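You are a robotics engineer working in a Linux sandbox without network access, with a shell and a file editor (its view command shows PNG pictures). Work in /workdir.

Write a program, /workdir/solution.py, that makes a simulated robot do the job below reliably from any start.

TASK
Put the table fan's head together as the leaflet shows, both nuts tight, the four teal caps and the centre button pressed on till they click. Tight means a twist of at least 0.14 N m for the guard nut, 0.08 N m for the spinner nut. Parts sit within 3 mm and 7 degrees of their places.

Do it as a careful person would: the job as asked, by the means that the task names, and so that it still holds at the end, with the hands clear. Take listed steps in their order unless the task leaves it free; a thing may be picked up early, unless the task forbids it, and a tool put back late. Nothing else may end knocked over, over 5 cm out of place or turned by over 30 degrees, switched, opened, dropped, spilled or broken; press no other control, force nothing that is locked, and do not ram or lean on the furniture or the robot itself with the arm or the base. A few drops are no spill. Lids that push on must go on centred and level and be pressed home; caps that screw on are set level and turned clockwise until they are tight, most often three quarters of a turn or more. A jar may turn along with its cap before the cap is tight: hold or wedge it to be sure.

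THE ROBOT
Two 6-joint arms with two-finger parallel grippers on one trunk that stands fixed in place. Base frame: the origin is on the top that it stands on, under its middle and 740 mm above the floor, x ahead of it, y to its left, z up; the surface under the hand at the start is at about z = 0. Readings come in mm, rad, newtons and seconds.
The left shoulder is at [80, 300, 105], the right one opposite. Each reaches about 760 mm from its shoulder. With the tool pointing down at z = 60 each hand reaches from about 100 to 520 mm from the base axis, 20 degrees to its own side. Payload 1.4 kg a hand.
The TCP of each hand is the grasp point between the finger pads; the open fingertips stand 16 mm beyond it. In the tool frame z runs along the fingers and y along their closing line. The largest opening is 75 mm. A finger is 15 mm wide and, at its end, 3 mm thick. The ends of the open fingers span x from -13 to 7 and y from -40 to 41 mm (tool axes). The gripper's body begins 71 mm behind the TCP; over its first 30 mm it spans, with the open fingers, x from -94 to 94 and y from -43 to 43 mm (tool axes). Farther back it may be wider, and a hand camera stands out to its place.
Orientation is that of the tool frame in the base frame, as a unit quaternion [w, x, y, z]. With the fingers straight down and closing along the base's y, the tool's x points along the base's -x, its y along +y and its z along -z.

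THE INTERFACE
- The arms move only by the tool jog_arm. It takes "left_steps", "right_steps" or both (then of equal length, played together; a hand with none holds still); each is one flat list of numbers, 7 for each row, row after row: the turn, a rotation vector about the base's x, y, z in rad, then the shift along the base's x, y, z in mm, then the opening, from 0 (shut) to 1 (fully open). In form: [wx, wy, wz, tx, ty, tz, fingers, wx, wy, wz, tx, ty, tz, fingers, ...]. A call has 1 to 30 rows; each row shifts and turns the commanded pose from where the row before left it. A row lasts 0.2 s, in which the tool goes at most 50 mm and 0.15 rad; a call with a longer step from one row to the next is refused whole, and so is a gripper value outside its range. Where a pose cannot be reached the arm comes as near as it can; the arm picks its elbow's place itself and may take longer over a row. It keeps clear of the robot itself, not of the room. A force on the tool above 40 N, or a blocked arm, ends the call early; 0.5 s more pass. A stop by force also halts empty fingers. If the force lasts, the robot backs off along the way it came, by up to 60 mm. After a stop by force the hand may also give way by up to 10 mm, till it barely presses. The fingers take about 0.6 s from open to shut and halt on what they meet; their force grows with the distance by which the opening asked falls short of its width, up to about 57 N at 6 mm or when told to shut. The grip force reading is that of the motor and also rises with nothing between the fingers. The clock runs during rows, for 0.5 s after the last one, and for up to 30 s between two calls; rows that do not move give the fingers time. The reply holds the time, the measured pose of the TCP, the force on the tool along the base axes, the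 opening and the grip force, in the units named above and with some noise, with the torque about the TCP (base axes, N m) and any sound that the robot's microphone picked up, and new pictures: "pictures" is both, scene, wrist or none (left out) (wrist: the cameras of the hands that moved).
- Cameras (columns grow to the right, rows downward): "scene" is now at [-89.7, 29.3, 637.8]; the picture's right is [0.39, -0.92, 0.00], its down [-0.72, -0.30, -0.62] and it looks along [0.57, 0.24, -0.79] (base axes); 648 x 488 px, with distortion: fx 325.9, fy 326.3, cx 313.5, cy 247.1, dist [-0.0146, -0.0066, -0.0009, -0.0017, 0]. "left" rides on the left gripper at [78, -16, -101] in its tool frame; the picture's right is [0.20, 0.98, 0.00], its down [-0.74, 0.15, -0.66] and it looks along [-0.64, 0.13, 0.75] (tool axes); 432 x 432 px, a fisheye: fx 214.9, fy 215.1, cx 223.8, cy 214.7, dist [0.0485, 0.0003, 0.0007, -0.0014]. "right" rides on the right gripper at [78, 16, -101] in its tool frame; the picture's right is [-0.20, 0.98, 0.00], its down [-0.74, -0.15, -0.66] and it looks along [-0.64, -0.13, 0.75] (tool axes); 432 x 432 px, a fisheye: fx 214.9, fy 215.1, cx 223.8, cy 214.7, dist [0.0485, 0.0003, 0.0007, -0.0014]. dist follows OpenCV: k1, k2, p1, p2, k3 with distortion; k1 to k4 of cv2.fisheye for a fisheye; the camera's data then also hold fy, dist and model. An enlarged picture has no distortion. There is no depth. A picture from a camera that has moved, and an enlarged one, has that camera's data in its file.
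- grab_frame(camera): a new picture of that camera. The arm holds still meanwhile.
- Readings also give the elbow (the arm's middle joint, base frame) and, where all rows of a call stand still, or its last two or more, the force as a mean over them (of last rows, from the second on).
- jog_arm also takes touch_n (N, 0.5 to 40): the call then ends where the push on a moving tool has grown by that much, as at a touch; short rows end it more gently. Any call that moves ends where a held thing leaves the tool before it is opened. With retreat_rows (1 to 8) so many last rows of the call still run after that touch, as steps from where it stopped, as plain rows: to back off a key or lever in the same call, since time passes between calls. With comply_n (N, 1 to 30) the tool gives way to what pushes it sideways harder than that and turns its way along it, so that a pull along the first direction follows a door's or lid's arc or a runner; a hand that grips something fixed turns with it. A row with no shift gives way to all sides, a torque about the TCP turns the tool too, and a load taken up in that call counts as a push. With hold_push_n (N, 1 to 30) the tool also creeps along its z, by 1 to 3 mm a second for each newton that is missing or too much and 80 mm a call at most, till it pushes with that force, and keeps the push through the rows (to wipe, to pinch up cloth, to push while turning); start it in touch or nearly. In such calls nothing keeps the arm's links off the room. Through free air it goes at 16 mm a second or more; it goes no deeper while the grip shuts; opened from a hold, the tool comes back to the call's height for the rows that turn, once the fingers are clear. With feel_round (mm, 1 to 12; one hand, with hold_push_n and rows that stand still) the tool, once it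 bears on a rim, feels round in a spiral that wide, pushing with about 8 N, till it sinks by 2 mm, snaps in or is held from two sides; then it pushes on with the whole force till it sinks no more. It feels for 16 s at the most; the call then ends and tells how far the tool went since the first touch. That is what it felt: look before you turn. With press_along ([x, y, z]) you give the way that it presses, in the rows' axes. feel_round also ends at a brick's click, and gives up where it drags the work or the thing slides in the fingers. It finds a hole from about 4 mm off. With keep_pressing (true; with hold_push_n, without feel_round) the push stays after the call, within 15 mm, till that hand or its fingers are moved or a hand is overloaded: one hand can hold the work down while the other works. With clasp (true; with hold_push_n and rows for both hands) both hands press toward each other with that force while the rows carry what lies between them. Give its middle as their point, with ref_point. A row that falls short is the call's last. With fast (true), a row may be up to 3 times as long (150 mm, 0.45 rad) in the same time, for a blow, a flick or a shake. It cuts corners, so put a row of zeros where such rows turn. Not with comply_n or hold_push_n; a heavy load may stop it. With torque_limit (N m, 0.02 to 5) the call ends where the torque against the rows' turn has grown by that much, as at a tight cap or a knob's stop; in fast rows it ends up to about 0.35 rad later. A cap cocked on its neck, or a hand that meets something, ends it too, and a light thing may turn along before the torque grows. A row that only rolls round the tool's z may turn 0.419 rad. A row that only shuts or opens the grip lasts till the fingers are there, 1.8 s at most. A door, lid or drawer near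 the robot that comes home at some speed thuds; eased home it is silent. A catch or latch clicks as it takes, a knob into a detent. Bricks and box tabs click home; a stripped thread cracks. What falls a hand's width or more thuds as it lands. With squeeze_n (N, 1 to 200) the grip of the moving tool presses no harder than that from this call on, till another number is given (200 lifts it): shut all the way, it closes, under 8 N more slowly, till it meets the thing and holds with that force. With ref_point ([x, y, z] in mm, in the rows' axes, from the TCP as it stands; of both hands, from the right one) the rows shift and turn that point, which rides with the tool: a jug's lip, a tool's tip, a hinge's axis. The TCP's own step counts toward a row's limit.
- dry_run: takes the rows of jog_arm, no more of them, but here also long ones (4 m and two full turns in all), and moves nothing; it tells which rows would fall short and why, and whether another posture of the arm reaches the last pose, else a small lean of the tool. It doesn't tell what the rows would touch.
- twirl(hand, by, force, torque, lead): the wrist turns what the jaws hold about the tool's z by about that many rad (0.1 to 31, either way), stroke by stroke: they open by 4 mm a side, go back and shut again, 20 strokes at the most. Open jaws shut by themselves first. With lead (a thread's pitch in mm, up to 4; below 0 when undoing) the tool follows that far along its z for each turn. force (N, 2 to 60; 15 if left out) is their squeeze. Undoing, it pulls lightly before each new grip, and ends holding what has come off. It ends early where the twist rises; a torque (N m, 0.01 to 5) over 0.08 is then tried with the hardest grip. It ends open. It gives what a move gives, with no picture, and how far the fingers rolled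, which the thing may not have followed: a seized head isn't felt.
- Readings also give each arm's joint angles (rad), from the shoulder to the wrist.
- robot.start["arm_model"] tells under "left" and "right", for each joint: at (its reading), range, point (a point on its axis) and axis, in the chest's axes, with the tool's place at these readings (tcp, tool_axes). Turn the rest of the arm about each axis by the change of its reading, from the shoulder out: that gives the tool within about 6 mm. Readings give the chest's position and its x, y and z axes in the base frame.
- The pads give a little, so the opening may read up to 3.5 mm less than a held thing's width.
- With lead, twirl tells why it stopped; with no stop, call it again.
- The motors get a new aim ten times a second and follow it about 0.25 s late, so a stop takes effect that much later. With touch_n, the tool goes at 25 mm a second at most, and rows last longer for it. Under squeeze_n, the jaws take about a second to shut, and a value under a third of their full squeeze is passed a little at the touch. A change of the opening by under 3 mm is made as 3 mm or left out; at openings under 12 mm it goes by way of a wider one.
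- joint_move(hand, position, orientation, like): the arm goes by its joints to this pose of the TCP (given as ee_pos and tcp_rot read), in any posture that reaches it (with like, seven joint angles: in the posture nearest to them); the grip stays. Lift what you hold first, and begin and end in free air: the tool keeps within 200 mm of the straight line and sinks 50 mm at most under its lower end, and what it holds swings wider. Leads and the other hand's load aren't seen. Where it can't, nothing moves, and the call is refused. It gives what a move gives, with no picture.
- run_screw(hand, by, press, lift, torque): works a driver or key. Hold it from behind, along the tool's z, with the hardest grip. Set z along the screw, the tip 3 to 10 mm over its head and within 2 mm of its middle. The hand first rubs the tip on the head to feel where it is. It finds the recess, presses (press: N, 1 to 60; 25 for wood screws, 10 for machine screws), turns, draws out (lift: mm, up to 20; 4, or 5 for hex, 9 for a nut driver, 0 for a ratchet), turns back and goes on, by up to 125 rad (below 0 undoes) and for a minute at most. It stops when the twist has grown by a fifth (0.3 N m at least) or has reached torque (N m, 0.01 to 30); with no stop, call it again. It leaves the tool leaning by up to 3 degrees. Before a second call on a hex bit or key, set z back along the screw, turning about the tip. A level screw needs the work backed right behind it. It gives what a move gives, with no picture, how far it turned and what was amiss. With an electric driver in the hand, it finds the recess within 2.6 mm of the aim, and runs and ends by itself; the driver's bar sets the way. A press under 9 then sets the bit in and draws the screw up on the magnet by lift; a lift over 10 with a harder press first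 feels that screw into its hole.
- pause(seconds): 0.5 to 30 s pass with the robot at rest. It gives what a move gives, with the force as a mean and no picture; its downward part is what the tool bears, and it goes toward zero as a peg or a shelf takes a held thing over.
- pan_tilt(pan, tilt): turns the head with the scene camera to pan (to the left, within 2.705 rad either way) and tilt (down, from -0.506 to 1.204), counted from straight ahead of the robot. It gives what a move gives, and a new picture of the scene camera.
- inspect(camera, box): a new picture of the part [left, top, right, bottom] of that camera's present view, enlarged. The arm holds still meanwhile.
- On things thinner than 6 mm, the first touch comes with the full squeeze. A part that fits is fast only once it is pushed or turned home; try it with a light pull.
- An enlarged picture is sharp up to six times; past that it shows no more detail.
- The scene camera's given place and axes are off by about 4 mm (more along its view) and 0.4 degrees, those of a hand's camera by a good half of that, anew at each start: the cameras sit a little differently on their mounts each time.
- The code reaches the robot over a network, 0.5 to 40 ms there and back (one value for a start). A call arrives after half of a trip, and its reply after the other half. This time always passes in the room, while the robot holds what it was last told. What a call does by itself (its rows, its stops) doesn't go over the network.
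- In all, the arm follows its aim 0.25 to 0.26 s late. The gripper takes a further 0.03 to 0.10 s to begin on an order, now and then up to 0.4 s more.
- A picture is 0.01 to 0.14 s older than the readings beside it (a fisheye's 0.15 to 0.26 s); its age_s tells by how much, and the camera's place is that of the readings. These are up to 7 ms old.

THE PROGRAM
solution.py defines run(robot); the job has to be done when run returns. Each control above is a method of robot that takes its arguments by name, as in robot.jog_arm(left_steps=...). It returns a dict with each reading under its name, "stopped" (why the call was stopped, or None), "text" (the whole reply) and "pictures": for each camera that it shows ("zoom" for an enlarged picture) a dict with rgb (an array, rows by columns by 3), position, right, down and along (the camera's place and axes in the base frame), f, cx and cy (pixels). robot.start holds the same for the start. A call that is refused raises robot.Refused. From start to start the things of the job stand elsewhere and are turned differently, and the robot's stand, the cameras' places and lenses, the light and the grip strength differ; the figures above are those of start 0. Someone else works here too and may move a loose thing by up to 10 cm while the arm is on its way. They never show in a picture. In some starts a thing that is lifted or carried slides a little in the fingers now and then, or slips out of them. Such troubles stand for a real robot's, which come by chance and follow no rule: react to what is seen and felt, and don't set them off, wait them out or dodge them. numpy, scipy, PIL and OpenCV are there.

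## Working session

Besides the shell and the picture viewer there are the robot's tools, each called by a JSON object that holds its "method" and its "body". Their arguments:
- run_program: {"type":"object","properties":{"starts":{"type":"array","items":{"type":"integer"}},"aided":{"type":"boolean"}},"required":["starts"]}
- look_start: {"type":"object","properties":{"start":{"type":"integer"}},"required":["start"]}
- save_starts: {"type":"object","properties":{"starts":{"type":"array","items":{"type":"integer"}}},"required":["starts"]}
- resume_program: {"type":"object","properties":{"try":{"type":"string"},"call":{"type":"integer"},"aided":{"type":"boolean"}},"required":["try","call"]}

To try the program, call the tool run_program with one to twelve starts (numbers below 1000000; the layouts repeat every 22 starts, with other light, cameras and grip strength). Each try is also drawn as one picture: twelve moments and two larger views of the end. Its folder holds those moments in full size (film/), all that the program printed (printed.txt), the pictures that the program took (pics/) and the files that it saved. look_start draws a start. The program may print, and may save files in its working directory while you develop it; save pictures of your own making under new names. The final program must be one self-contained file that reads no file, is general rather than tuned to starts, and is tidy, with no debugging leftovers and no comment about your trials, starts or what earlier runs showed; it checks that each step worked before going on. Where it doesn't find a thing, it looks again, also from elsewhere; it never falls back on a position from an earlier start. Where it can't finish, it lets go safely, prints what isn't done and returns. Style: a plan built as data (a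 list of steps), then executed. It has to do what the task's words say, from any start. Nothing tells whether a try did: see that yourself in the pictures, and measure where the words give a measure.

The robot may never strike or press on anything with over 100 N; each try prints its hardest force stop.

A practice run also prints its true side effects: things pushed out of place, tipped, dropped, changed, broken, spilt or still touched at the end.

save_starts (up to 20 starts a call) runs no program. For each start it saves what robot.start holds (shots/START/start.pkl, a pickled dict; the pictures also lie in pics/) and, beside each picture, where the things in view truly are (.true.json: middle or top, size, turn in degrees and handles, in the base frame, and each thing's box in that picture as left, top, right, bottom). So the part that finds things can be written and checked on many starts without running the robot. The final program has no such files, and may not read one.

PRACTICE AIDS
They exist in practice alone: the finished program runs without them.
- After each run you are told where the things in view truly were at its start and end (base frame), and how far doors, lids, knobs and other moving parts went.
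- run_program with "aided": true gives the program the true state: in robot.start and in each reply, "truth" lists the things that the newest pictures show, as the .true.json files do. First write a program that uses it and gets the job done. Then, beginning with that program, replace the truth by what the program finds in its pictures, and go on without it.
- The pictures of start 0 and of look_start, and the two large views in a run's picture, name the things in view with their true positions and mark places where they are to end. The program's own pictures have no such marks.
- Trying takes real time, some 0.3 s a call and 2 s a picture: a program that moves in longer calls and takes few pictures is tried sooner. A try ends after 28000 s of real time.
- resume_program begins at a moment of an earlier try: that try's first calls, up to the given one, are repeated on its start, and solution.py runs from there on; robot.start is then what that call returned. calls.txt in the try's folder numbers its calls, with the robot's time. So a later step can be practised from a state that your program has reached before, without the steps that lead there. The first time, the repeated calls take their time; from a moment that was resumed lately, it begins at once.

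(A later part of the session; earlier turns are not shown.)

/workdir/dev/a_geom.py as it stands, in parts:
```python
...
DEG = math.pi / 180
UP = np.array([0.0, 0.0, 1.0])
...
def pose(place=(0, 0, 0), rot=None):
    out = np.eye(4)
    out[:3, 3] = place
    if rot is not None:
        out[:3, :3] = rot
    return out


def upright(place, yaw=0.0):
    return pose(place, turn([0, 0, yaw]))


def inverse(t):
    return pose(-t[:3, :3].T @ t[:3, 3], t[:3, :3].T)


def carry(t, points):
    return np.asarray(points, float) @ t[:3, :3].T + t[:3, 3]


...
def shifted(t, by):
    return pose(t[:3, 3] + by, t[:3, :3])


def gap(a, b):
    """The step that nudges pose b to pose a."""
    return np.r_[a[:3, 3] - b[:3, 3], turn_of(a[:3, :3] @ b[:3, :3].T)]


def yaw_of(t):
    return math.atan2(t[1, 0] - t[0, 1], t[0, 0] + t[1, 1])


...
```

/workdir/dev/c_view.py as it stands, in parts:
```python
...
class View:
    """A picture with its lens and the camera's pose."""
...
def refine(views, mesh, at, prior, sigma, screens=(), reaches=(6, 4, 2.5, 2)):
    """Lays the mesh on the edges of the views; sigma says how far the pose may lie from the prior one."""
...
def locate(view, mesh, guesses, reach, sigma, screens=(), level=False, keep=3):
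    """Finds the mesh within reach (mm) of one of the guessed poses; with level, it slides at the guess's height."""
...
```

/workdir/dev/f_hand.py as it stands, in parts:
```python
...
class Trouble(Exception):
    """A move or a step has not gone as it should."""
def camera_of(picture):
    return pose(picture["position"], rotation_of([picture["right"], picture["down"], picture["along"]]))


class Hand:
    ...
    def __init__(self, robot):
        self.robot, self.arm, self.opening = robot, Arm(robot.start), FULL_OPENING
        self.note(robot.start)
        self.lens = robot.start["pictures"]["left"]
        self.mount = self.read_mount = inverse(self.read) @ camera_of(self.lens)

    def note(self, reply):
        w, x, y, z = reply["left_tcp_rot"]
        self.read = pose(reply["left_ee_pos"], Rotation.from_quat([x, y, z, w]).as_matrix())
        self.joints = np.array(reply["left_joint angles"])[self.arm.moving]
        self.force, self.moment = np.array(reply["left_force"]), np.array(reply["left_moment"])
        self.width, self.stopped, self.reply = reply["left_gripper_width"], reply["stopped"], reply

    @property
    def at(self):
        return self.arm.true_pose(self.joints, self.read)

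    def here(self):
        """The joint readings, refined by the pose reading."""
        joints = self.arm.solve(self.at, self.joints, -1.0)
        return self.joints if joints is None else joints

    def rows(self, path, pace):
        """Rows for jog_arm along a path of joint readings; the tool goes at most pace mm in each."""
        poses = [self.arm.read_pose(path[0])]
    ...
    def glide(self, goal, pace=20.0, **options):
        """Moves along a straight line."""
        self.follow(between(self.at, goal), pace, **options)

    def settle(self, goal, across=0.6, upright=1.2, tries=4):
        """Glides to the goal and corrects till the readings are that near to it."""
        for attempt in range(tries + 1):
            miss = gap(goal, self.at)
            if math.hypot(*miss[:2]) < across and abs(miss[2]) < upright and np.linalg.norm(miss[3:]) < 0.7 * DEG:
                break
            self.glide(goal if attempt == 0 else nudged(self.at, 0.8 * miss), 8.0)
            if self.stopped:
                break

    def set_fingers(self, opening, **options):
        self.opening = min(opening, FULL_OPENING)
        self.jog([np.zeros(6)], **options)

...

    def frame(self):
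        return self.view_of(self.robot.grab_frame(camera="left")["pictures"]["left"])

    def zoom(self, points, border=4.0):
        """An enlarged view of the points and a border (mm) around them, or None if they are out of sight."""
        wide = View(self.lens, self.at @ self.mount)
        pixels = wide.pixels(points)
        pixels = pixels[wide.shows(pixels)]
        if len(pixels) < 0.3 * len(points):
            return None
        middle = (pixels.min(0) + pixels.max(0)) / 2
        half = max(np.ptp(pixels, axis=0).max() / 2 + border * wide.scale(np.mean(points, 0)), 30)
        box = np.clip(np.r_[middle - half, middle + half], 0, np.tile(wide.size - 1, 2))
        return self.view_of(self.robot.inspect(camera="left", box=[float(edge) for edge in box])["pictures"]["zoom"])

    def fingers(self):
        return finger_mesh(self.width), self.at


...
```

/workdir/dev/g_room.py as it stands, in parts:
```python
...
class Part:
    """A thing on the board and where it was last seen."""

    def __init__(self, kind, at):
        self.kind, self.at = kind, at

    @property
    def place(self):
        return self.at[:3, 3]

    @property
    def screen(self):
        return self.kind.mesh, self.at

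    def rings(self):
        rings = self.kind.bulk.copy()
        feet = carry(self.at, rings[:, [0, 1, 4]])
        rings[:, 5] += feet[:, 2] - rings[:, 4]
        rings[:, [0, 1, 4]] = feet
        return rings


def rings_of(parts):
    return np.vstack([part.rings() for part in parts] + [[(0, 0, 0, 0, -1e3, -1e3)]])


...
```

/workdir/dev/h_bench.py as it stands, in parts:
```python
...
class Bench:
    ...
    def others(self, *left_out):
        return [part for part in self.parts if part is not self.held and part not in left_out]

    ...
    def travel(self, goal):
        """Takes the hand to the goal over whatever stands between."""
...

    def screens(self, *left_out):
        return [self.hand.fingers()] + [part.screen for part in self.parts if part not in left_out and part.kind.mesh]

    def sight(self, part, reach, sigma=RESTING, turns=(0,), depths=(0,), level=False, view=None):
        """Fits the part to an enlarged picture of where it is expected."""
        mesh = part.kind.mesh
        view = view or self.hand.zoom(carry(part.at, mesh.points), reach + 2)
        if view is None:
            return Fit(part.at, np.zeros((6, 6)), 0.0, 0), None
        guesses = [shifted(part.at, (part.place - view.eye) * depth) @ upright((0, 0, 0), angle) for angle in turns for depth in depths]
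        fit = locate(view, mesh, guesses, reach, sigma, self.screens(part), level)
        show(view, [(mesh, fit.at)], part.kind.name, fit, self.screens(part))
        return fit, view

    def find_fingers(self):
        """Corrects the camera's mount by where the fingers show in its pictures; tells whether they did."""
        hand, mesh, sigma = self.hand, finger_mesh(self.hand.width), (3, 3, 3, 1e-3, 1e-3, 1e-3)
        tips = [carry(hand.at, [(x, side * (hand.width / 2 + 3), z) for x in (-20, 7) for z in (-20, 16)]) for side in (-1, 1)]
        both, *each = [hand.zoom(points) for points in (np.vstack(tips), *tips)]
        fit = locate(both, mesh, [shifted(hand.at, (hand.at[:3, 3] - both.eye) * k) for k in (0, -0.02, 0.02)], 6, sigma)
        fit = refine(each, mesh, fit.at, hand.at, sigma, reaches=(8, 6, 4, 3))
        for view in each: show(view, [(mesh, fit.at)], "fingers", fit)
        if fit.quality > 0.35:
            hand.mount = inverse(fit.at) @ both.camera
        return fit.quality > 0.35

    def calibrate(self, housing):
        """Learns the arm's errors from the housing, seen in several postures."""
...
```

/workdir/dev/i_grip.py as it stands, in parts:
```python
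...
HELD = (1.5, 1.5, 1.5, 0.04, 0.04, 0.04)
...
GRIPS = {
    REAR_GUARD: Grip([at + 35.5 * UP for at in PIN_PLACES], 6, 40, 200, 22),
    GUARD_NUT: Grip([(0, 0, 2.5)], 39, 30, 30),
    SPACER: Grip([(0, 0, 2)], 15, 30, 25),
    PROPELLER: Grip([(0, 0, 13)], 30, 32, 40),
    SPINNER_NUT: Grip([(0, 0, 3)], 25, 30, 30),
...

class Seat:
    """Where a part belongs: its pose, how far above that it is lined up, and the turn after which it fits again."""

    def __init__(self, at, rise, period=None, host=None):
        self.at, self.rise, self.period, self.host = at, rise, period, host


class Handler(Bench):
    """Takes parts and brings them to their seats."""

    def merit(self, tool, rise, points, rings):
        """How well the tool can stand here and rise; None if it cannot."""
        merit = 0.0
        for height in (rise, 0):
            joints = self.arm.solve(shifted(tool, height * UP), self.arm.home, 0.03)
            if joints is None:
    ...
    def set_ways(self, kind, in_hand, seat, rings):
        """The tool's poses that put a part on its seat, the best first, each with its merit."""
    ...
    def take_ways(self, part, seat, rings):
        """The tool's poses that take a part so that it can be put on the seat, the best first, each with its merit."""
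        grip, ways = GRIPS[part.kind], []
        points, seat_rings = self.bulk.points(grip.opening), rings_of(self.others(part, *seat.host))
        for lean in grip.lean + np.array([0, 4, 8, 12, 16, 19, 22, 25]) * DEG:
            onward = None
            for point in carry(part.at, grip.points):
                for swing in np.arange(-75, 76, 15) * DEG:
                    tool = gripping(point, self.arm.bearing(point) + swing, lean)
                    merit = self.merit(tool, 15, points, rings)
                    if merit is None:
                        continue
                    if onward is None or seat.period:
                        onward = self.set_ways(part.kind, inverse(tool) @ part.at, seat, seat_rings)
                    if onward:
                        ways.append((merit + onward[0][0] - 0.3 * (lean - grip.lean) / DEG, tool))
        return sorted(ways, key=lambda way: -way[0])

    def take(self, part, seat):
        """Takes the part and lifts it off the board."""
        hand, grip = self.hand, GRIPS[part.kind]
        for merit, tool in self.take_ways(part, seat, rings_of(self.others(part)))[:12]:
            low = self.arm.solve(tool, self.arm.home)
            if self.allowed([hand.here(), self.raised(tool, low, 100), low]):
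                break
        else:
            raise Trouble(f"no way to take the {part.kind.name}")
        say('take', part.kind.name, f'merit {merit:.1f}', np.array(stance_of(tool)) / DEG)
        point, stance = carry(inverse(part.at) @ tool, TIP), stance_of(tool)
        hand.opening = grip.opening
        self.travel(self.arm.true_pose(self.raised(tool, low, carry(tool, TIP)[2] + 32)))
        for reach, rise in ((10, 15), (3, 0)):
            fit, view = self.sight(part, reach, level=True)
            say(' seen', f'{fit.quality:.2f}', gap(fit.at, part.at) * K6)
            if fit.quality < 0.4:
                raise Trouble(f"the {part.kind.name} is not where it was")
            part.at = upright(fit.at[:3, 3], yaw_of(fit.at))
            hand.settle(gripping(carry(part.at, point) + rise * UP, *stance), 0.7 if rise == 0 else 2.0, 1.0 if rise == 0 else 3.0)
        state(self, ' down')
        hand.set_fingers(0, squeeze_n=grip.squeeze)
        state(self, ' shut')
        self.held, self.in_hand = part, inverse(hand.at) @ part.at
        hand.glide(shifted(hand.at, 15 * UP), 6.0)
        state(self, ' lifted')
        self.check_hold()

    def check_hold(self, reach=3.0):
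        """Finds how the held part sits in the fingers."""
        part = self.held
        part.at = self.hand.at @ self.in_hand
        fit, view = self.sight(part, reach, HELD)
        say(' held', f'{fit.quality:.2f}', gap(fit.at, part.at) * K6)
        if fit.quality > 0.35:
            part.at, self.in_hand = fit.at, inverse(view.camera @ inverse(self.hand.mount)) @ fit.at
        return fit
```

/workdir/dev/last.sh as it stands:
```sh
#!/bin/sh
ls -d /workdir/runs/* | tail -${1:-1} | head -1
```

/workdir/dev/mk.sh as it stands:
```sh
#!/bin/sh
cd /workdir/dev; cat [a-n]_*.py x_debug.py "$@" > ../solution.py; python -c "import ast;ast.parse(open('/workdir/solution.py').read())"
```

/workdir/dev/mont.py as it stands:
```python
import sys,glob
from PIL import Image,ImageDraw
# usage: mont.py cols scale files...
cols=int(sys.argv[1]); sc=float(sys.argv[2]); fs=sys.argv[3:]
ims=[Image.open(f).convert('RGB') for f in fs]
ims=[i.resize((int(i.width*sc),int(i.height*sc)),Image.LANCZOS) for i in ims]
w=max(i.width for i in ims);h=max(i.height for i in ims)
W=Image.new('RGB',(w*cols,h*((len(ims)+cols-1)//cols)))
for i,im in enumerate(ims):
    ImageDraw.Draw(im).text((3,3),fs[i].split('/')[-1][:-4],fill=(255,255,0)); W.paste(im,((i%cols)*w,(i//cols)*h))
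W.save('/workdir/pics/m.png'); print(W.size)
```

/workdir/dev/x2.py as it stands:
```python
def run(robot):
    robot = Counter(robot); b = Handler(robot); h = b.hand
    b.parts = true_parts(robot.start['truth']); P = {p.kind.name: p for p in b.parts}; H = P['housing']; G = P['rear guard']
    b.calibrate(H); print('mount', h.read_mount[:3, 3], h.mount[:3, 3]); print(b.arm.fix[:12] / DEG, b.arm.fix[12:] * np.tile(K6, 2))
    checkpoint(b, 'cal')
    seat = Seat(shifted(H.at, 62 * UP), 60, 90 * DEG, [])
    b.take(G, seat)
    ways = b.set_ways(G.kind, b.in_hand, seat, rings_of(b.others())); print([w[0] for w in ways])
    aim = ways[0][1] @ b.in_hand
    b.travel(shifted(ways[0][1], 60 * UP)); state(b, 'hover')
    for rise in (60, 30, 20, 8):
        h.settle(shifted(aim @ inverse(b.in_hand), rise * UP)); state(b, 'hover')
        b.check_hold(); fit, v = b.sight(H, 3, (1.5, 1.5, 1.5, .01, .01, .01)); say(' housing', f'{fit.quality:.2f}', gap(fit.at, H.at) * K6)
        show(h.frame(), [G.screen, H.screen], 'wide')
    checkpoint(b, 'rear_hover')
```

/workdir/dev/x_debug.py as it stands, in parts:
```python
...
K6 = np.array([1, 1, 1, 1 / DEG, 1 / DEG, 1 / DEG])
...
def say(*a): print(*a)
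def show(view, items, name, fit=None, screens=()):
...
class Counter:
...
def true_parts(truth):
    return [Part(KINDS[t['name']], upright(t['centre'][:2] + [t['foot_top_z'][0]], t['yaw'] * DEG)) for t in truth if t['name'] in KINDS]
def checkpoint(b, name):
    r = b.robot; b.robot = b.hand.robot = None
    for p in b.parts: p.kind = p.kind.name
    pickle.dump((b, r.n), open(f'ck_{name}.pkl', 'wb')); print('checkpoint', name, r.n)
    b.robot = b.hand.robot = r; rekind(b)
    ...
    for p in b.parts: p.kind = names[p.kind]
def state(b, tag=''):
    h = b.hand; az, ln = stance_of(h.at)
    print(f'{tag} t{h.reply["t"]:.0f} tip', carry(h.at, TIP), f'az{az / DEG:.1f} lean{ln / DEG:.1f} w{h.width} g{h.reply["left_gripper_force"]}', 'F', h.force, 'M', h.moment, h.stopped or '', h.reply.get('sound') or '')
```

View /workdir/pics/m.png

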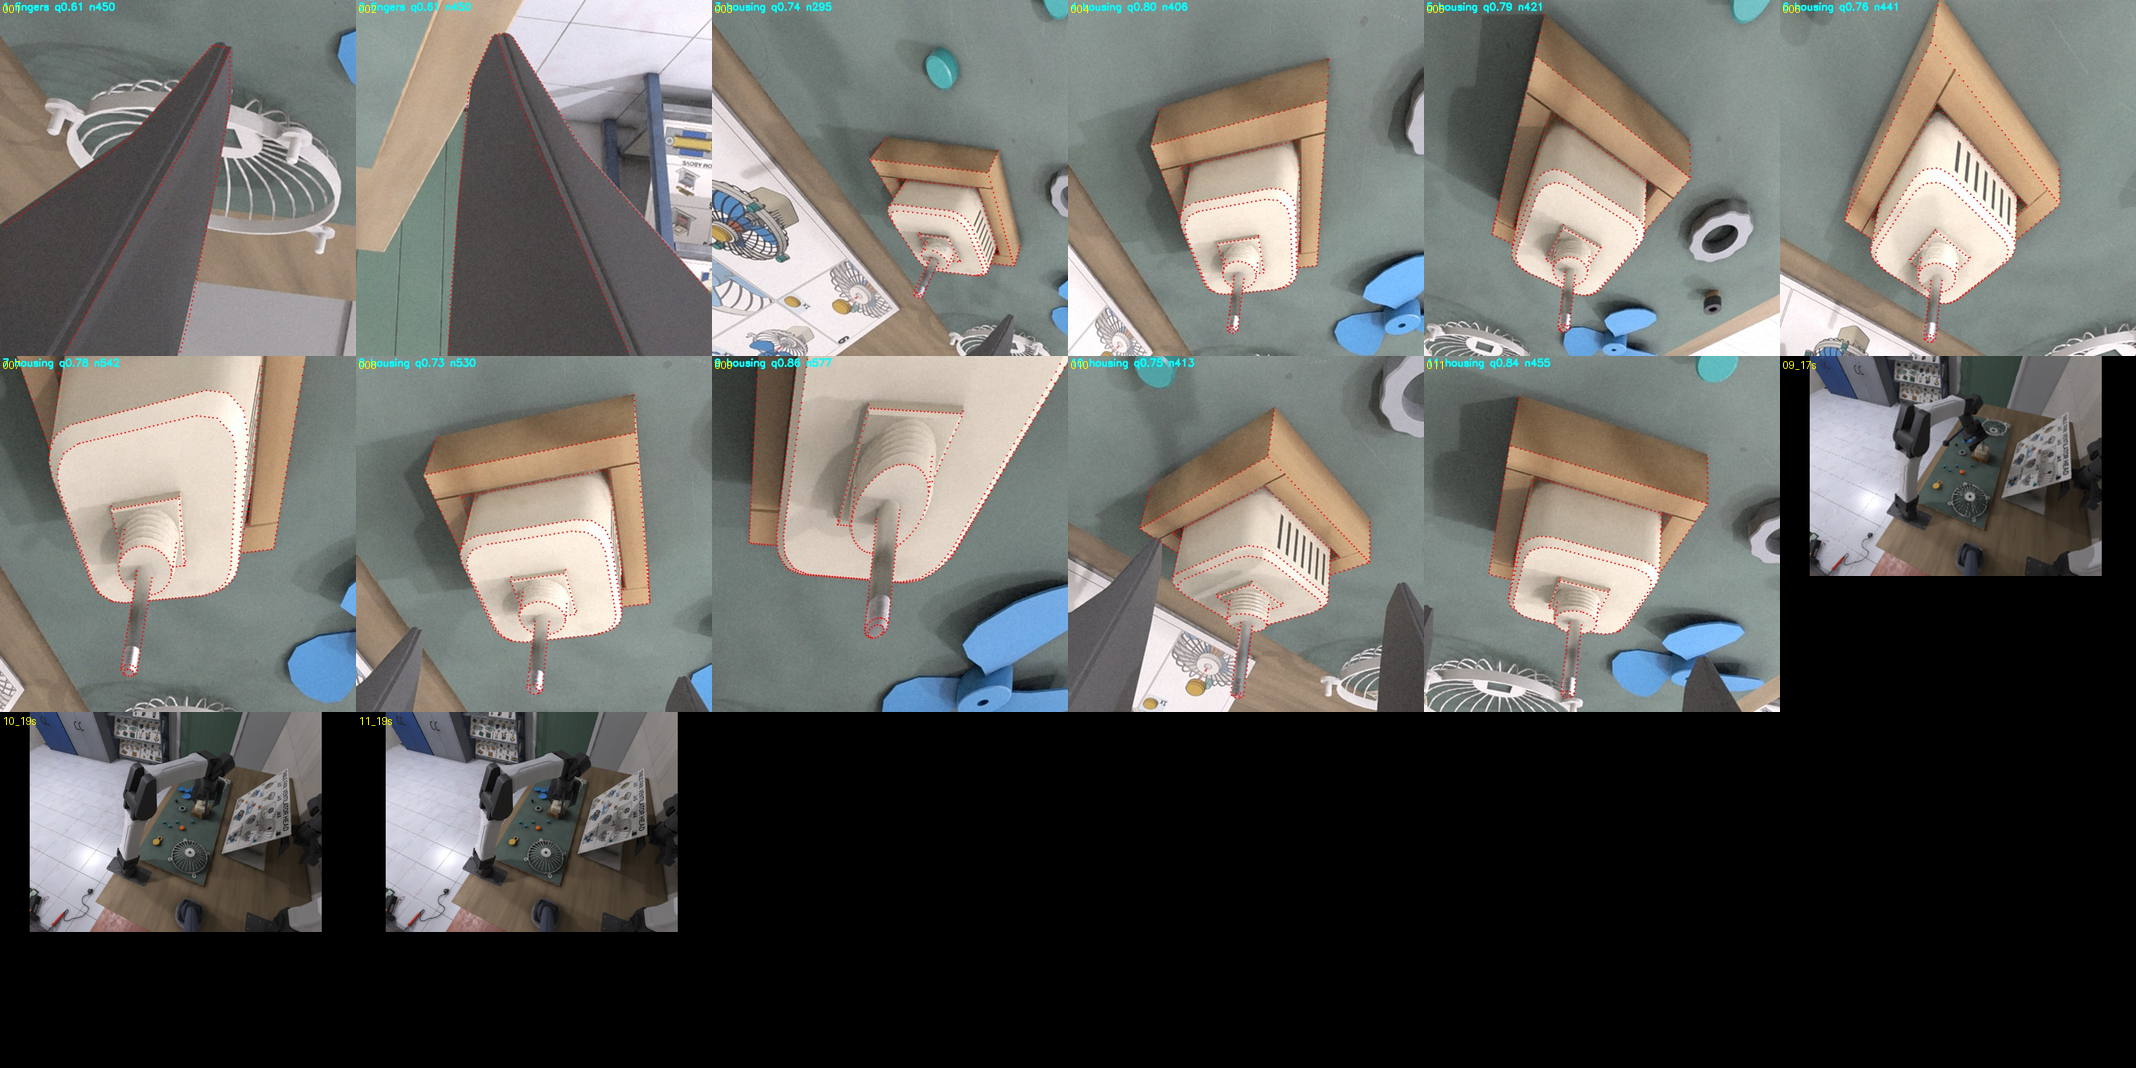

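```bash
cd /workdir; sed -i 's/(3, 3, 3, 1e-3, 1e-3, 1e-3)/(3, 3, 3, 1e-5, 1e-5, 1e-5)/' dev/h_bench.py; python - <<'E'
s=open('/workdir/dev/x_debug.py').read()
a=s.index('def checkpoint'); b=s.index('def state')
s=s[:a]+'''import sys, types, glob
def _module():
    m = types.ModuleType(__name__); m.__dict__.update(globals()); sys.modules[__name__] = m
class _P(pickle.Pickler):
    def persistent_id(s, o):
        if isinstance(o, Kind): return ('kind', o.name)
        if isinstance(o, Counter): return ('robot', '')
class _U(pickle.Unpickler):
    def persistent_load(s, p):
        return s.robot if p[0] == 'robot' else {k.name: k for k in globals().values() if isinstance(k, Kind)}[p[1]]
def checkpoint(b, name):
    _module(); _P(open(f'ck_{name}.pkl', 'wb')).dump((b, b.robot.n)); print('checkpoint', name, b.robot.n)
def restore(robot, run, name):
    _module(); u = _U(open(glob.glob(f'/workdir/runs/{run}*/ck_{name}.pkl')[0], 'rb')); u.robot = Counter(robot)
    b, u.robot.n = u.load()
    if 'left_ee_pos' in robot.start: print('resume', np.array(robot.start['left_ee_pos']) - b.hand.read[:3, 3])
    return b
'''+s[b:]
open('/workdir/dev/x_debug.py','w').write(s)
E
dev/mk.sh x2.py
```

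```text
(no output)
```

{"method": "run_program", "body": {"starts": [0], "aided": true}}

```text
start 0: the program ran to its end; ended at 48 s after 71 calls; force stops 0; side effects: fan rear guard is still touched; picture: runs/013_start0/film.png
truly, at the start (base frame, mm): rear guard middle [775.0, 83.0, 35.0], turned -180.0 degrees; shaft spacer middle [535.0, 260.0, 24.0], turned -180.0 degrees; fan propeller middle [642.0, 231.0, 21.0], turned 180.0 degrees; front guard middle [221.0, 73.0, 32.0], turned 77.0 degrees; guard nut middle [490.0, 205.0, 17.0], turned 180.0 degrees; spinner nut middle [357.0, 158.0, 20.0], turned -179.0 degrees; guard cap middle [386.0, 199.0, 18.0], turned -38.0 degrees; guard cap middle [357.0, 261.0, 18.0], turned -67.0 degrees; guard cap middle [420.0, 123.0, 18.0], turned 45.0 degrees; guard cap middle [345.0, 224.0, 18.0], turned 142.0 degrees; centre button middle [228.0, 245.0, 18.0], turned 93.0 degrees; fan job board middle [510.0, 145.0, 21.0], turned 180.0 degrees; fan head leaflet middle [500.0, -171.0, 133.0], turned 177.0 degrees; fan housing middle [510.0, 100.0, 69.0], turned 180.0 degrees
truly, at the end (base frame, mm): rear guard middle [509.0, 101.0, 106.0], turned -180.0 degrees; shaft spacer middle [535.0, 260.0, 24.0], turned -180.0 degrees; fan propeller middle [642.0, 231.0, 21.0], turned -180.0 degrees; front guard middle [221.0, 73.0, 32.0], turned 77.0 degrees; guard nut middle [490.0, 205.0, 17.0], turned -180.0 degrees; spinner nut middle [357.0, 158.0, 20.0], turned -178.0 degrees; guard cap middle [386.0, 199.0, 18.0], turned -38.0 degrees; guard cap middle [357.0, 261.0, 18.0], turned -67.0 degrees; guard cap middle [420.0, 123.0, 18.0], turned 45.0 degrees; guard cap middle [345.0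, 224.0, 18.0], turned 142.0 degrees; centre button middle [228.0, 245.0, 18.0], turned 93.0 degrees; fan housing middle [510.0, 100.0, 69.0], turned -180.0 degrees; fan job board middle [510.0, 145.0, 21.0], turned -180.0 degrees; fan head leaflet middle [500.0, -171.0, 133.0], turned 177.0 degrees
mount [77.32 -15.71 -99.88] [78.11 -13.61 -100.47]
[-0.06 0.10 -0.46 -0.00 -1.71 1.13 0.00 0.02 -0.04 0.82 0.50 -0.00] [0.96 2.32 -4.07 0.41 -0.38 0.45 -3.03 0.80 0.58 -0.15 -0.18 -0.04]
checkpoint cal 30
take rear guard merit 29.8 [-28.20 52.00]
 seen 0.68 [-2.70 -0.26 0.43 0.43 0.33 -0.07]
 seen 0.64 [1.98 0.30 2.37 0.15 0.05 -0.03]
 down t30 tip [710.92 148.18 51.29] az-28.2 lean52.0 w27.7 g0.0 F [3.30 -1.30 0.70] M [0.05 0.03 -0.04]  
 shut t31 tip [711.11 147.33 48.42] az-28.2 lean52.2 w4.5 g57.3 F [0.70 -0.20 1.00] M [-0.01 0.04 0.01]  
 lifted t33 tip [706.64 147.67 59.28] az-28.2 lean51.1 w4.5 g56.6 F [-3.90 1.20 -1.00] M [0.01 0.02 0.00]  
 held 0.67 [0.30 1.74 -2.31 0.19 -0.25 0.45]
[16.75401804407828]
hover t37 tip [445.60 164.32 167.93] az-28.7 lean51.1 w4.5 g57.3 F [0.10 -0.50 -0.50] M [0.08 0.06 -0.02]  
hover t38 tip [446.56 163.57 169.98] az-28.7 lean52.2 w4.5 g56.0 F [-0.20 0.20 -0.50] M [0.05 0.01 0.01]  
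 held 0.68 [-0.29 0.20 -1.22 0.02 -0.00 -0.16]
 housing 0.79 [-0.16 -0.09 -0.22 0.12 0.21 -0.07]
hover t42 tip [445.97 163.56 138.38] az-28.8 lean51.8 w4.5 g56.9 F [-0.40 0.20 -0.10] M [0.02 0.08 0.02]  
 held 0.64 [-0.58 0.06 -1.37 -0.12 0.03 -0.01]
 housing 0.75 [-0.09 -0.68 -0.44 0.24 0.24 -0.10]
hover t46 tip [446.67 163.37 130.51] az-28.7 lean52.2 w4.5 g56.8 F [0.20 -0.40 -1.00] M [0.03 0.08 0.04]  
 held 0.67 [-0.58 -0.20 -1.49 -0.05 0.17 -0.26]
 housing 0.75 [0.02 -0.49 -0.22 0.15 0.26 -0.10]
hover t48 tip [446.06 162.93 118.26] az-28.5 lean52.2 w4.5 g57.0 F [1.50 -0.30 -0.10] M [0.08 0.03 -0.04]  
 held 0.66 [-0.67 -0.04 -1.08 -0.07 0.09 -0.04]
 housing 0.72 [-0.02 -1.11 -0.43 0.17 0.27 -0.09]
checkpoint rear_hover 71
```

```bash
cd /workdir; R=$(dev/last.sh); python dev/mont.py 4 0.8 $R/dbg/{012,013,014,015,017,024,025,026}.jpg
```

```text
(2072, 1036)
```

View /workdir/pics/m.png

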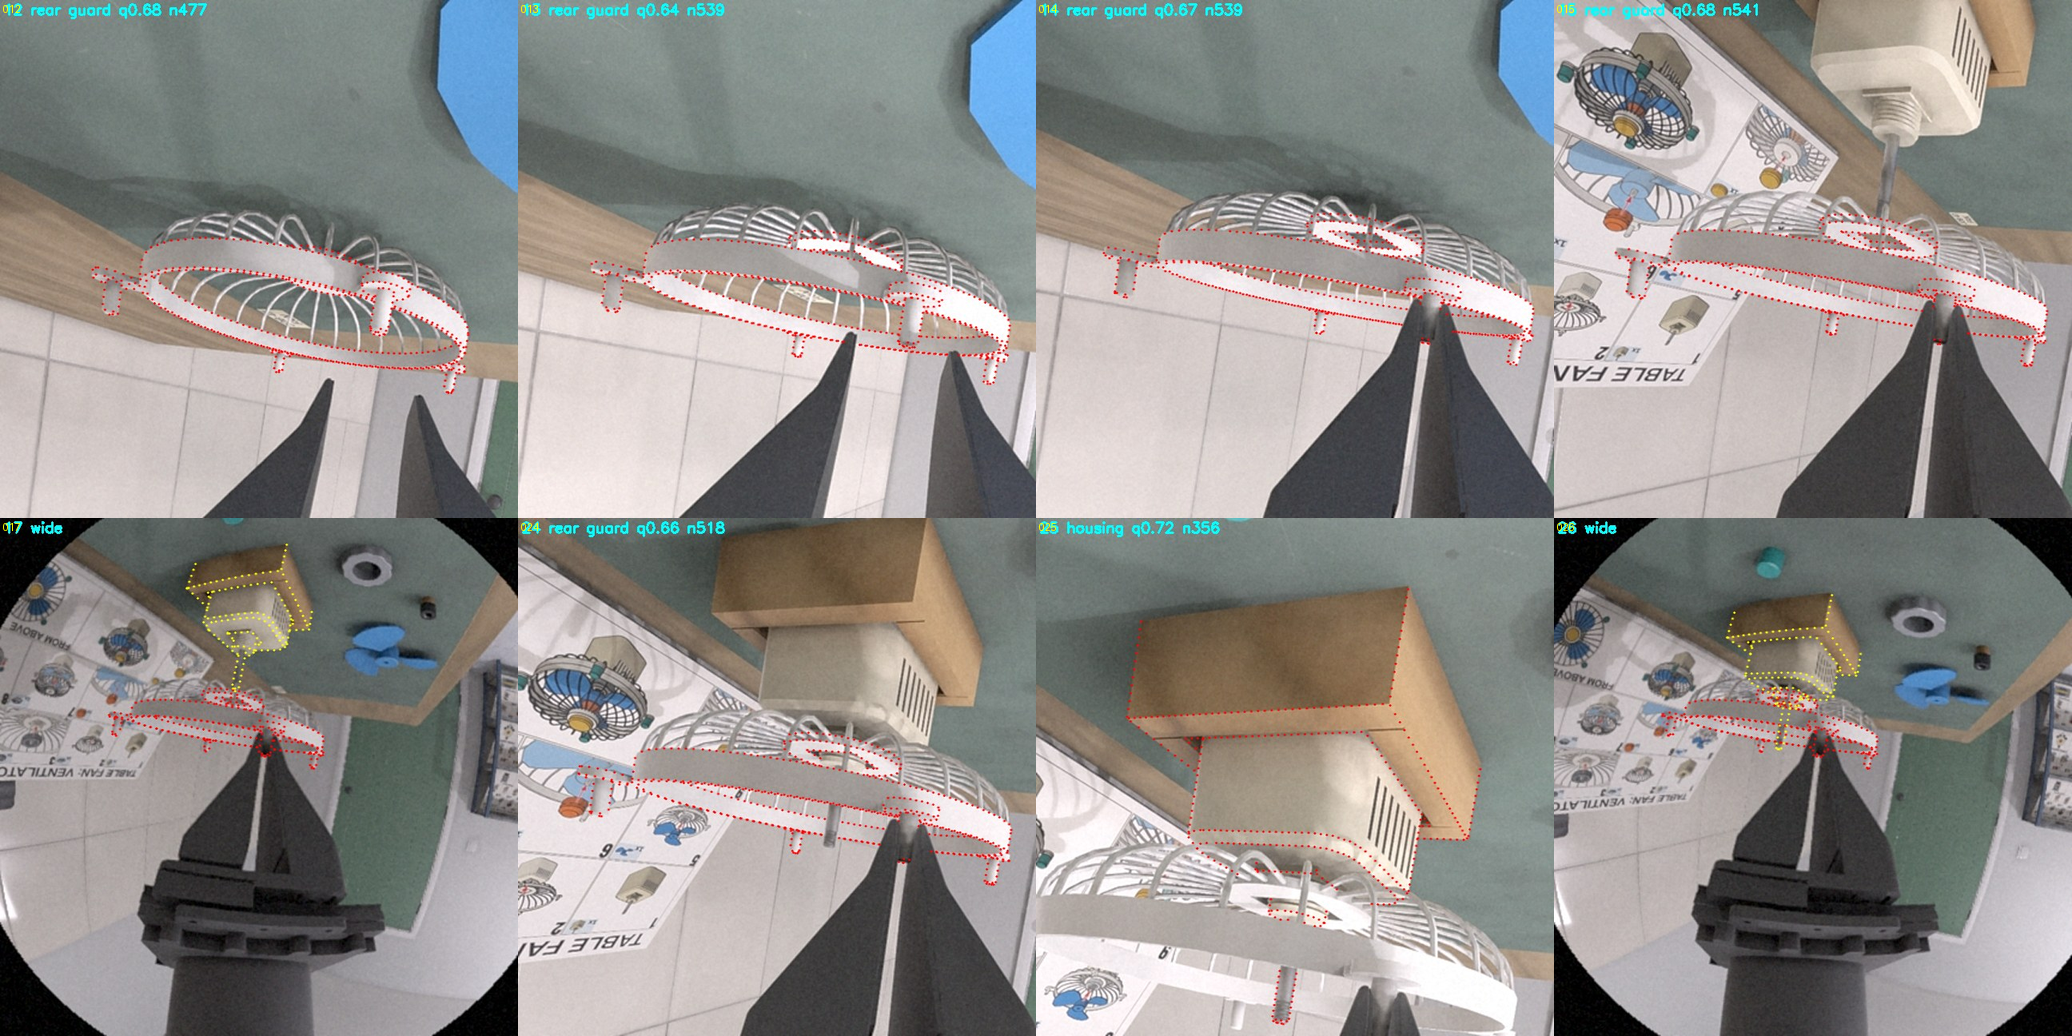

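```bash
cd /workdir; python - <<'E'
s=open('dev/f_hand.py').read()
s=s.replace('''        self.note(robot.start)
        self.lens = robot.start["pictures"]["left"]
        self.mount = self.read_mount = inverse(self.read) @ camera_of(self.lens)
''','''        self.note(robot.start)
        self.rest()
        self.lens = robot.grab_frame(camera="left")["pictures"]["left"]
        self.mount = self.read_mount = inverse(self.read) @ camera_of(self.lens)
''')
s=s.replace('''reply["stopped"], reply
''','''reply["stopped"], reply
        self.resting = False

    def rest(self):
        """Waits till the arm stands still."""
        stopped = self.stopped
        for _ in range(0 if self.resting else 6):
            before = self.read
            self.note(self.robot.pause(seconds=0.5))
            if np.linalg.norm(gap(self.read, before)[:3]) < 0.35:
                break
        self.resting, self.stopped = True, stopped
''')
s=s.replace('''        for attempt in range(tries + 1):
            miss = gap(goal, self.at)
''','''        for attempt in range(tries + 1):
            self.rest()
            miss = gap(goal, self.at)
''')
s=s.replace('''    def frame(self):
''','''    def frame(self):
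        self.rest()
''')
s=s.replace('''        wide = View(self.lens, self.at @ self.mount)
''','''        self.rest()
        wide = View(self.lens, self.at @ self.mount)
''')
open('dev/f_hand.py','w').write(s)
s=open('dev/h_bench.py').read()
a=s.index('    def screens'); b=s.index('    def sight')
s=s[:a]+'''    def screens(self, part):
        """The fingers and the parts that may hide some of this one from the camera."""
        eye, found = (self.hand.at @ self.hand.mount)[:3, 3], [self.hand.fingers()]
        middle, size = part.ball
        for other in self.parts:
            centre, radius = other.ball
            share = np.clip((centre - eye) @ (middle - eye) / np.sum((middle - eye) ** 2), 0, 1)
            if other is not part and np.linalg.norm(eye + share * (middle - eye) - centre) < radius + share * size:
                found.append(other.screen)
        return found

'''+s[b:]
s=s.replace('''        fit = locate(view, mesh, guesses, reach, sigma, self.screens(part), level)
        show(view, [(mesh, fit.at)], part.kind.name, fit, self.screens(part))
''','''        screens = self.screens(part)
        fit = locate(view, mesh, guesses, reach, sigma, screens, level)
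        show(view, [(mesh, fit.at)], part.kind.name, fit, screens)
''')
open('dev/h_bench.py','w').write(s)
s=open('dev/g_room.py').read()
s=s.replace('''    def rings(self):''','''    @property
    def ball(self):
        return carry(self.at, UP * self.kind.height / 2), math.hypot(self.kind.radius, self.kind.height / 2)

    def rings(self):''')
open('dev/g_room.py','w').write(s)
s=open('dev/i_grip.py').read()
a=s.index('class Seat'); b=s.index('class Handler')
s=s[:a]+'''class Seat:
    """Where a part belongs on its host, how far above that it is brought in, and the turn after which it fits again."""

    def __init__(self, host, place, rise, period=None):
        self.host, self.local, self.rise, self.period = host, pose(place), rise, period

    @property
    def at(self):
        return self.host.at @ self.local


'''+s[b:]
s=s.replace("rings_of(self.others(part, *seat.host))","rings_of(self.others(part))")
s=s.replace('''        part = self.held
        part.at = self.hand.at @ self.in_hand
''','''        part = self.held
        self.hand.rest()
        part.at = self.hand.at @ self.in_hand
''')
s=s.replace("        return fit\n","        return fit, view\n")
s+='''
    def seen_seat(self, seat, close):
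        """The seat's pose as it shows from here, in a picture of its host and in the close one."""
        host, sigma = seat.host, (1.5, 1.5, 1.5, 0.01, 0.01, 0.02)
        fit, view = self.sight(host, 3, sigma)
        say(' host', f'{fit.quality:.2f}', gap(fit.at, host.at) * K6)
        if fit.quality < 0.35:
            return seat.at
        fit = refine([view, close], host.kind.mesh, fit.at, host.at, sigma, self.screens(host), (3, 2))
        say(' host', f'{fit.quality:.2f}', gap(fit.at, host.at) * K6)
        return fit.at @ seat.local

    def line_up(self, seat, angle, rise, within=0.5, tries=4):
        """Brings the held part, turned by the angle, over its seat by sight; gives its pose on the seat."""
        for attempt in range(tries + 1):
            fit, close = self.check_hold()
            home = self.seen_seat(seat, close) @ upright((0, 0, 0), angle)
            if not seat.period:
                home = home @ upright((0, 0, 0), yaw_of(inverse(home) @ self.held.at))
            miss = gap(home @ pose(rise * UP), self.held.at)
            say(' miss', miss * K6)
            if attempt == tries or math.hypot(*miss[:2]) < within and abs(miss[2]) < 1.5 and np.linalg.norm(miss[3:]) < DEG:
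                return home
            self.hand.settle(home @ pose(rise * UP) @ inverse(self.in_hand), 0.6 * within, 1.2, 2)

    def bring(self, seat):
        """Carries the held part to above its seat; gives the angle at which it is to go on."""
        ways = self.set_ways(self.held.kind, self.in_hand, seat, rings_of(self.others()))
        if not ways:
            raise Trouble(f"no way to set the {self.held.kind.name}")
        self.travel(shifted(ways[0][1], seat.rise * UP))
        return yaw_of(inverse(seat.at) @ ways[0][1] @ self.in_hand)

    def release(self):
        """Opens the fingers and lifts them off."""
        part, hand = self.held, self.hand
        part.at = hand.at @ self.in_hand
        hand.set_fingers(GRIPS[part.kind].opening)
        self.held = None
        state(self, ' open')
        hand.glide(shifted(hand.at, 22 * UP), 8.0)
'''
open('dev/i_grip.py','w').write(s)
E
cat > dev/x2.py <<'E'
def run(robot):
    robot = Counter(robot); b = Handler(robot); h = b.hand
    b.parts = true_parts(robot.start['truth']); P = {p.kind.name: p for p in b.parts}; H = P['housing']; G = P['rear guard']; N = P['guard nut']
    b.calibrate(H); print('mount', h.read_mount[:3, 3], h.mount[:3, 3]); print(b.arm.fix[:12] / DEG, b.arm.fix[12:] * np.tile(K6, 2))
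    checkpoint(b, 'cal')
    seat = Seat(H, (440 - 510, 262 - 100, 0) * np.array([-1, -1, 1]), 15)
    b.take(N, seat); a = b.bring(seat); h.settle(seat.at @ upright((0, 0, -0.5), a) @ inverse(b.in_hand)); b.check_hold(); b.release()
    fit, v = b.sight(N, 4); say('nut', fit.quality, gap(fit.at, seat.at) * K6); N.at = fit.at
    checkpoint(b, 'relay')
    seat = Seat(H, 62 * UP, 60, 90 * DEG)
    b.take(G, seat); a = b.bring(seat)
    b.line_up(seat, a, 60, 2.0); h.glide(shifted(h.at, -38 * UP), 8); home = b.line_up(seat, a, 20, 1.0); h.glide(shifted(h.at, -14 * UP), 4); home = b.line_up(seat, a, 6, 0.4)
    checkpoint(b, 'rear_hover')
    h.glide(shifted(home @ inverse(b.in_hand), -2 * UP), 2); state(b, 'down'); b.line_up(seat, a, 0, tries=0)
    checkpoint(b, 'rear_down')
    b.release()
    fit, v = b.sight(G, 3, HELD); say('guard', fit.quality, gap(fit.at, b.seen_seat(seat, v) @ upright((0, 0, 0), a)) * K6); G.at = fit.at
    checkpoint(b, 'rear_done')
E
dev/mk.sh x2.py
```

```text
(no output)
```

{"method": "run_program", "body": {"starts": [0], "aided": true}}

```text
start 0: the program ran to its end; ended at 159 s after 203 calls; force stops 0; side effects: none; picture: runs/014_start0/film.png
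truly, at the start (base frame, mm): rear guard middle [775.0, 83.0, 35.0], turned -180.0 degrees; shaft spacer middle [535.0, 260.0, 24.0], turned -180.0 degrees; fan propeller middle [642.0, 231.0, 21.0], turned 180.0 degrees; front guard middle [221.0, 73.0, 32.0], turned 77.0 degrees; guard nut middle [490.0, 205.0, 17.0], turned 180.0 degrees; spinner nut middle [357.0, 158.0, 20.0], turned -179.0 degrees; guard cap middle [386.0, 199.0, 18.0], turned -38.0 degrees; guard cap middle [357.0, 261.0, 18.0], turned -67.0 degrees; guard cap middle [420.0, 123.0, 18.0], turned 45.0 degrees; guard cap middle [345.0, 224.0, 18.0], turned 142.0 degrees; centre button middle [228.0, 245.0, 18.0], turned 93.0 degrees; fan job board middle [510.0, 145.0, 21.0], turned 180.0 degrees; fan head leaflet middle [500.0, -171.0, 133.0], turned 177.0 degrees; fan housing middle [510.0, 100.0, 69.0], turned 180.0 degrees
truly, at the end (base frame, mm): rear guard middle [510.0, 100.0, 97.0], turned 180.0 degrees; shaft spacer middle [535.0, 260.0, 24.0], turned 180.0 degrees; fan propeller middle [642.0, 231.0, 21.0], turned 180.0 degrees; front guard middle [221.0, 73.0, 32.0], turned 77.0 degrees; guard nut middle [441.0, 260.0, 17.0], turned -173.0 degrees; spinner nut middle [357.0, 158.0, 20.0], turned -179.0 degrees; guard cap middle [386.0, 199.0, 18.0], turned -38.0 degrees; guard cap middle [357.0, 261.0, 18.0], turned -67.0 degrees; guard cap middle [420.0, 123.0, 18.0], turned 45.0 degrees; guard cap middle [345.0, 224.0, 18.0], turned 142.0 degrees; centre button middle [228.0, 245.0, 18.0], turned 93.0 degrees; fan housing middle [510.0, 100.0, 69.0], turned 180.0 degrees; fan job board middle [510.0, 145.0, 21.0], turned 180.0 degrees; fan head leaflet middle [500.0,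 -171.0, 133.0], turned 177.0 degrees
host 0.79 [0.45 0.19 1.10 0.01 -0.13 0.01]
 miss [1.45 1.07 1.27 0.09 -0.17 0.45]
 held 0.64 [-0.67 -0.18 -1.40 0.05 -0.11 -0.15]
 host 0.73 [0.21 0.83 0.78 0.05 -0.13 0.03]
 host 0.70 [0.15 0.84 0.80 0.05 -0.11 0.04]
 miss [2.56 0.43 -6.15 0.33 0.24 0.39]
 held 0.68 [-0.59 0.05 -1.17 0.08 0.03 -0.17]
 host 0.78 [-0.39 -0.42 1.13 0.06 -0.07 -0.09]
 host 0.74 [-0.41 -0.41 1.11 0.07 -0.06 -0.09]
 miss [-0.17 -1.47 2.85 -0.06 -0.16 -0.01]
 held 0.65 [-0.74 0.16 -1.35 0.03 0.04 -0.13]
 host 0.74 [-0.66 -0.92 1.17 0.05 -0.10 -0.14]
 host 0.70 [-0.69 -0.91 1.18 0.04 -0.10 -0.15]
 miss [-0.16 -0.23 1.58 -0.18 0.01 0.12]
 held 0.68 [-0.73 -0.19 -1.43 0.06 -0.00 -0.16]
 host 0.78 [-0.50 -0.67 0.98 0.04 -0.10 -0.09]
 host 0.74 [-0.53 -0.67 0.99 0.03 -0.09 -0.10]
 miss [2.19 0.08 1.96 -0.08 -0.16 0.10]
 held 0.68 [-0.72 -0.12 -1.53 0.09 -0.01 -0.07]
 host 0.75 [-0.07 0.46 0.91 0.05 -0.08 0.05]
 host 0.72 [-0.12 0.46 0.88 0.06 -0.06 0.03]
 miss [-0.58 1.66 1.12 0.16 0.44 0.23]
 held 0.64 [-0.57 0.07 -1.29 -0.02 -0.04 -0.24]
 host 0.74 [-0.28 -0.35 0.92 0.03 -0.07 -0.08]
 host 0.73 [-0.37 -0.32 0.95 0.03 -0.06 -0.09]
 miss [-0.49 1.09 -1.85 0.17 0.58 0.12]
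 held 0.65 [-0.53 -0.13 -1.52 -0.02 -0.00 -0.09]
 host 0.71 [-0.08 0.13 0.89 0.01 -0.03 0.00]
 host 0.69 [-0.11 0.11 0.88 0.00 -0.03 0.00]
 miss [1.17 0.74 2.81 -0.10 -0.19 0.22]
 held 0.66 [-0.33 0.09 -1.60 0.05 0.02 -0.10]
 host 0.73 [0.34 0.94 1.00 0.03 -0.05 0.07]
 host 0.72 [0.33 0.92 1.00 0.02 -0.05 0.07]
 miss [0.74 0.85 2.38 -0.06 -0.12 0.24]
 held 0.65 [-0.71 -0.15 -1.44 0.06 0.04 -0.19]
 host 0.78 [0.19 0.32 1.08 0.02 -0.02 0.02]
 host 0.75 [0.17 0.31 1.09 0.01 -0.04 0.02]
 miss [0.48 -0.60 1.26 0.14 -0.08 0.17]
 held 0.67 [-0.59 -0.02 -1.33 -0.01 0.07 -0.14]
 host 0.76 [-0.63 -0.78 0.98 0.05 -0.07 -0.13]
 host 0.74 [-0.66 -0.80 0.97 0.02 -0.08 -0.14]
 miss [-0.18 -1.29 0.95 0.00 0.12 0.02]
checkpoint rear_hover 193
down t153 tip [446.21 162.17 114.14] az-28.5 lean52.9 w4.5 g56.8 F [-1.60 0.50 1.40] M [0.00 0.01 0.00]  
 held 0.64 [-0.61 0.16 -1.17 0.01 0.02 -0.20]
 host 0.73 [-0.73 -1.02 0.89 0.01 -0.03 -0.13]
 host 0.71 [-0.75 -1.02 0.89 0.01 -0.04 -0.14]
 miss [-0.69 0.62 -2.55 -0.04 0.26 0.12]
checkpoint rear_down 197
 open t155 tip [447.85 161.90 114.59] az-28.4 lean53.7 w27.7 g0.0 F [-0.80 -0.30 -0.50] M [0.02 -0.01 -0.04]  
 host 0.68 [-0.56 -0.35 0.96 0.07 -0.04 -0.10]
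 host 0.65 [-0.60 -0.34 0.98 0.07 -0.05 -0.10]
guard 0.5681818181818182 [0.19 0.03 -0.09 -0.01 0.05 -0.06]
checkpoint rear_done 203
```

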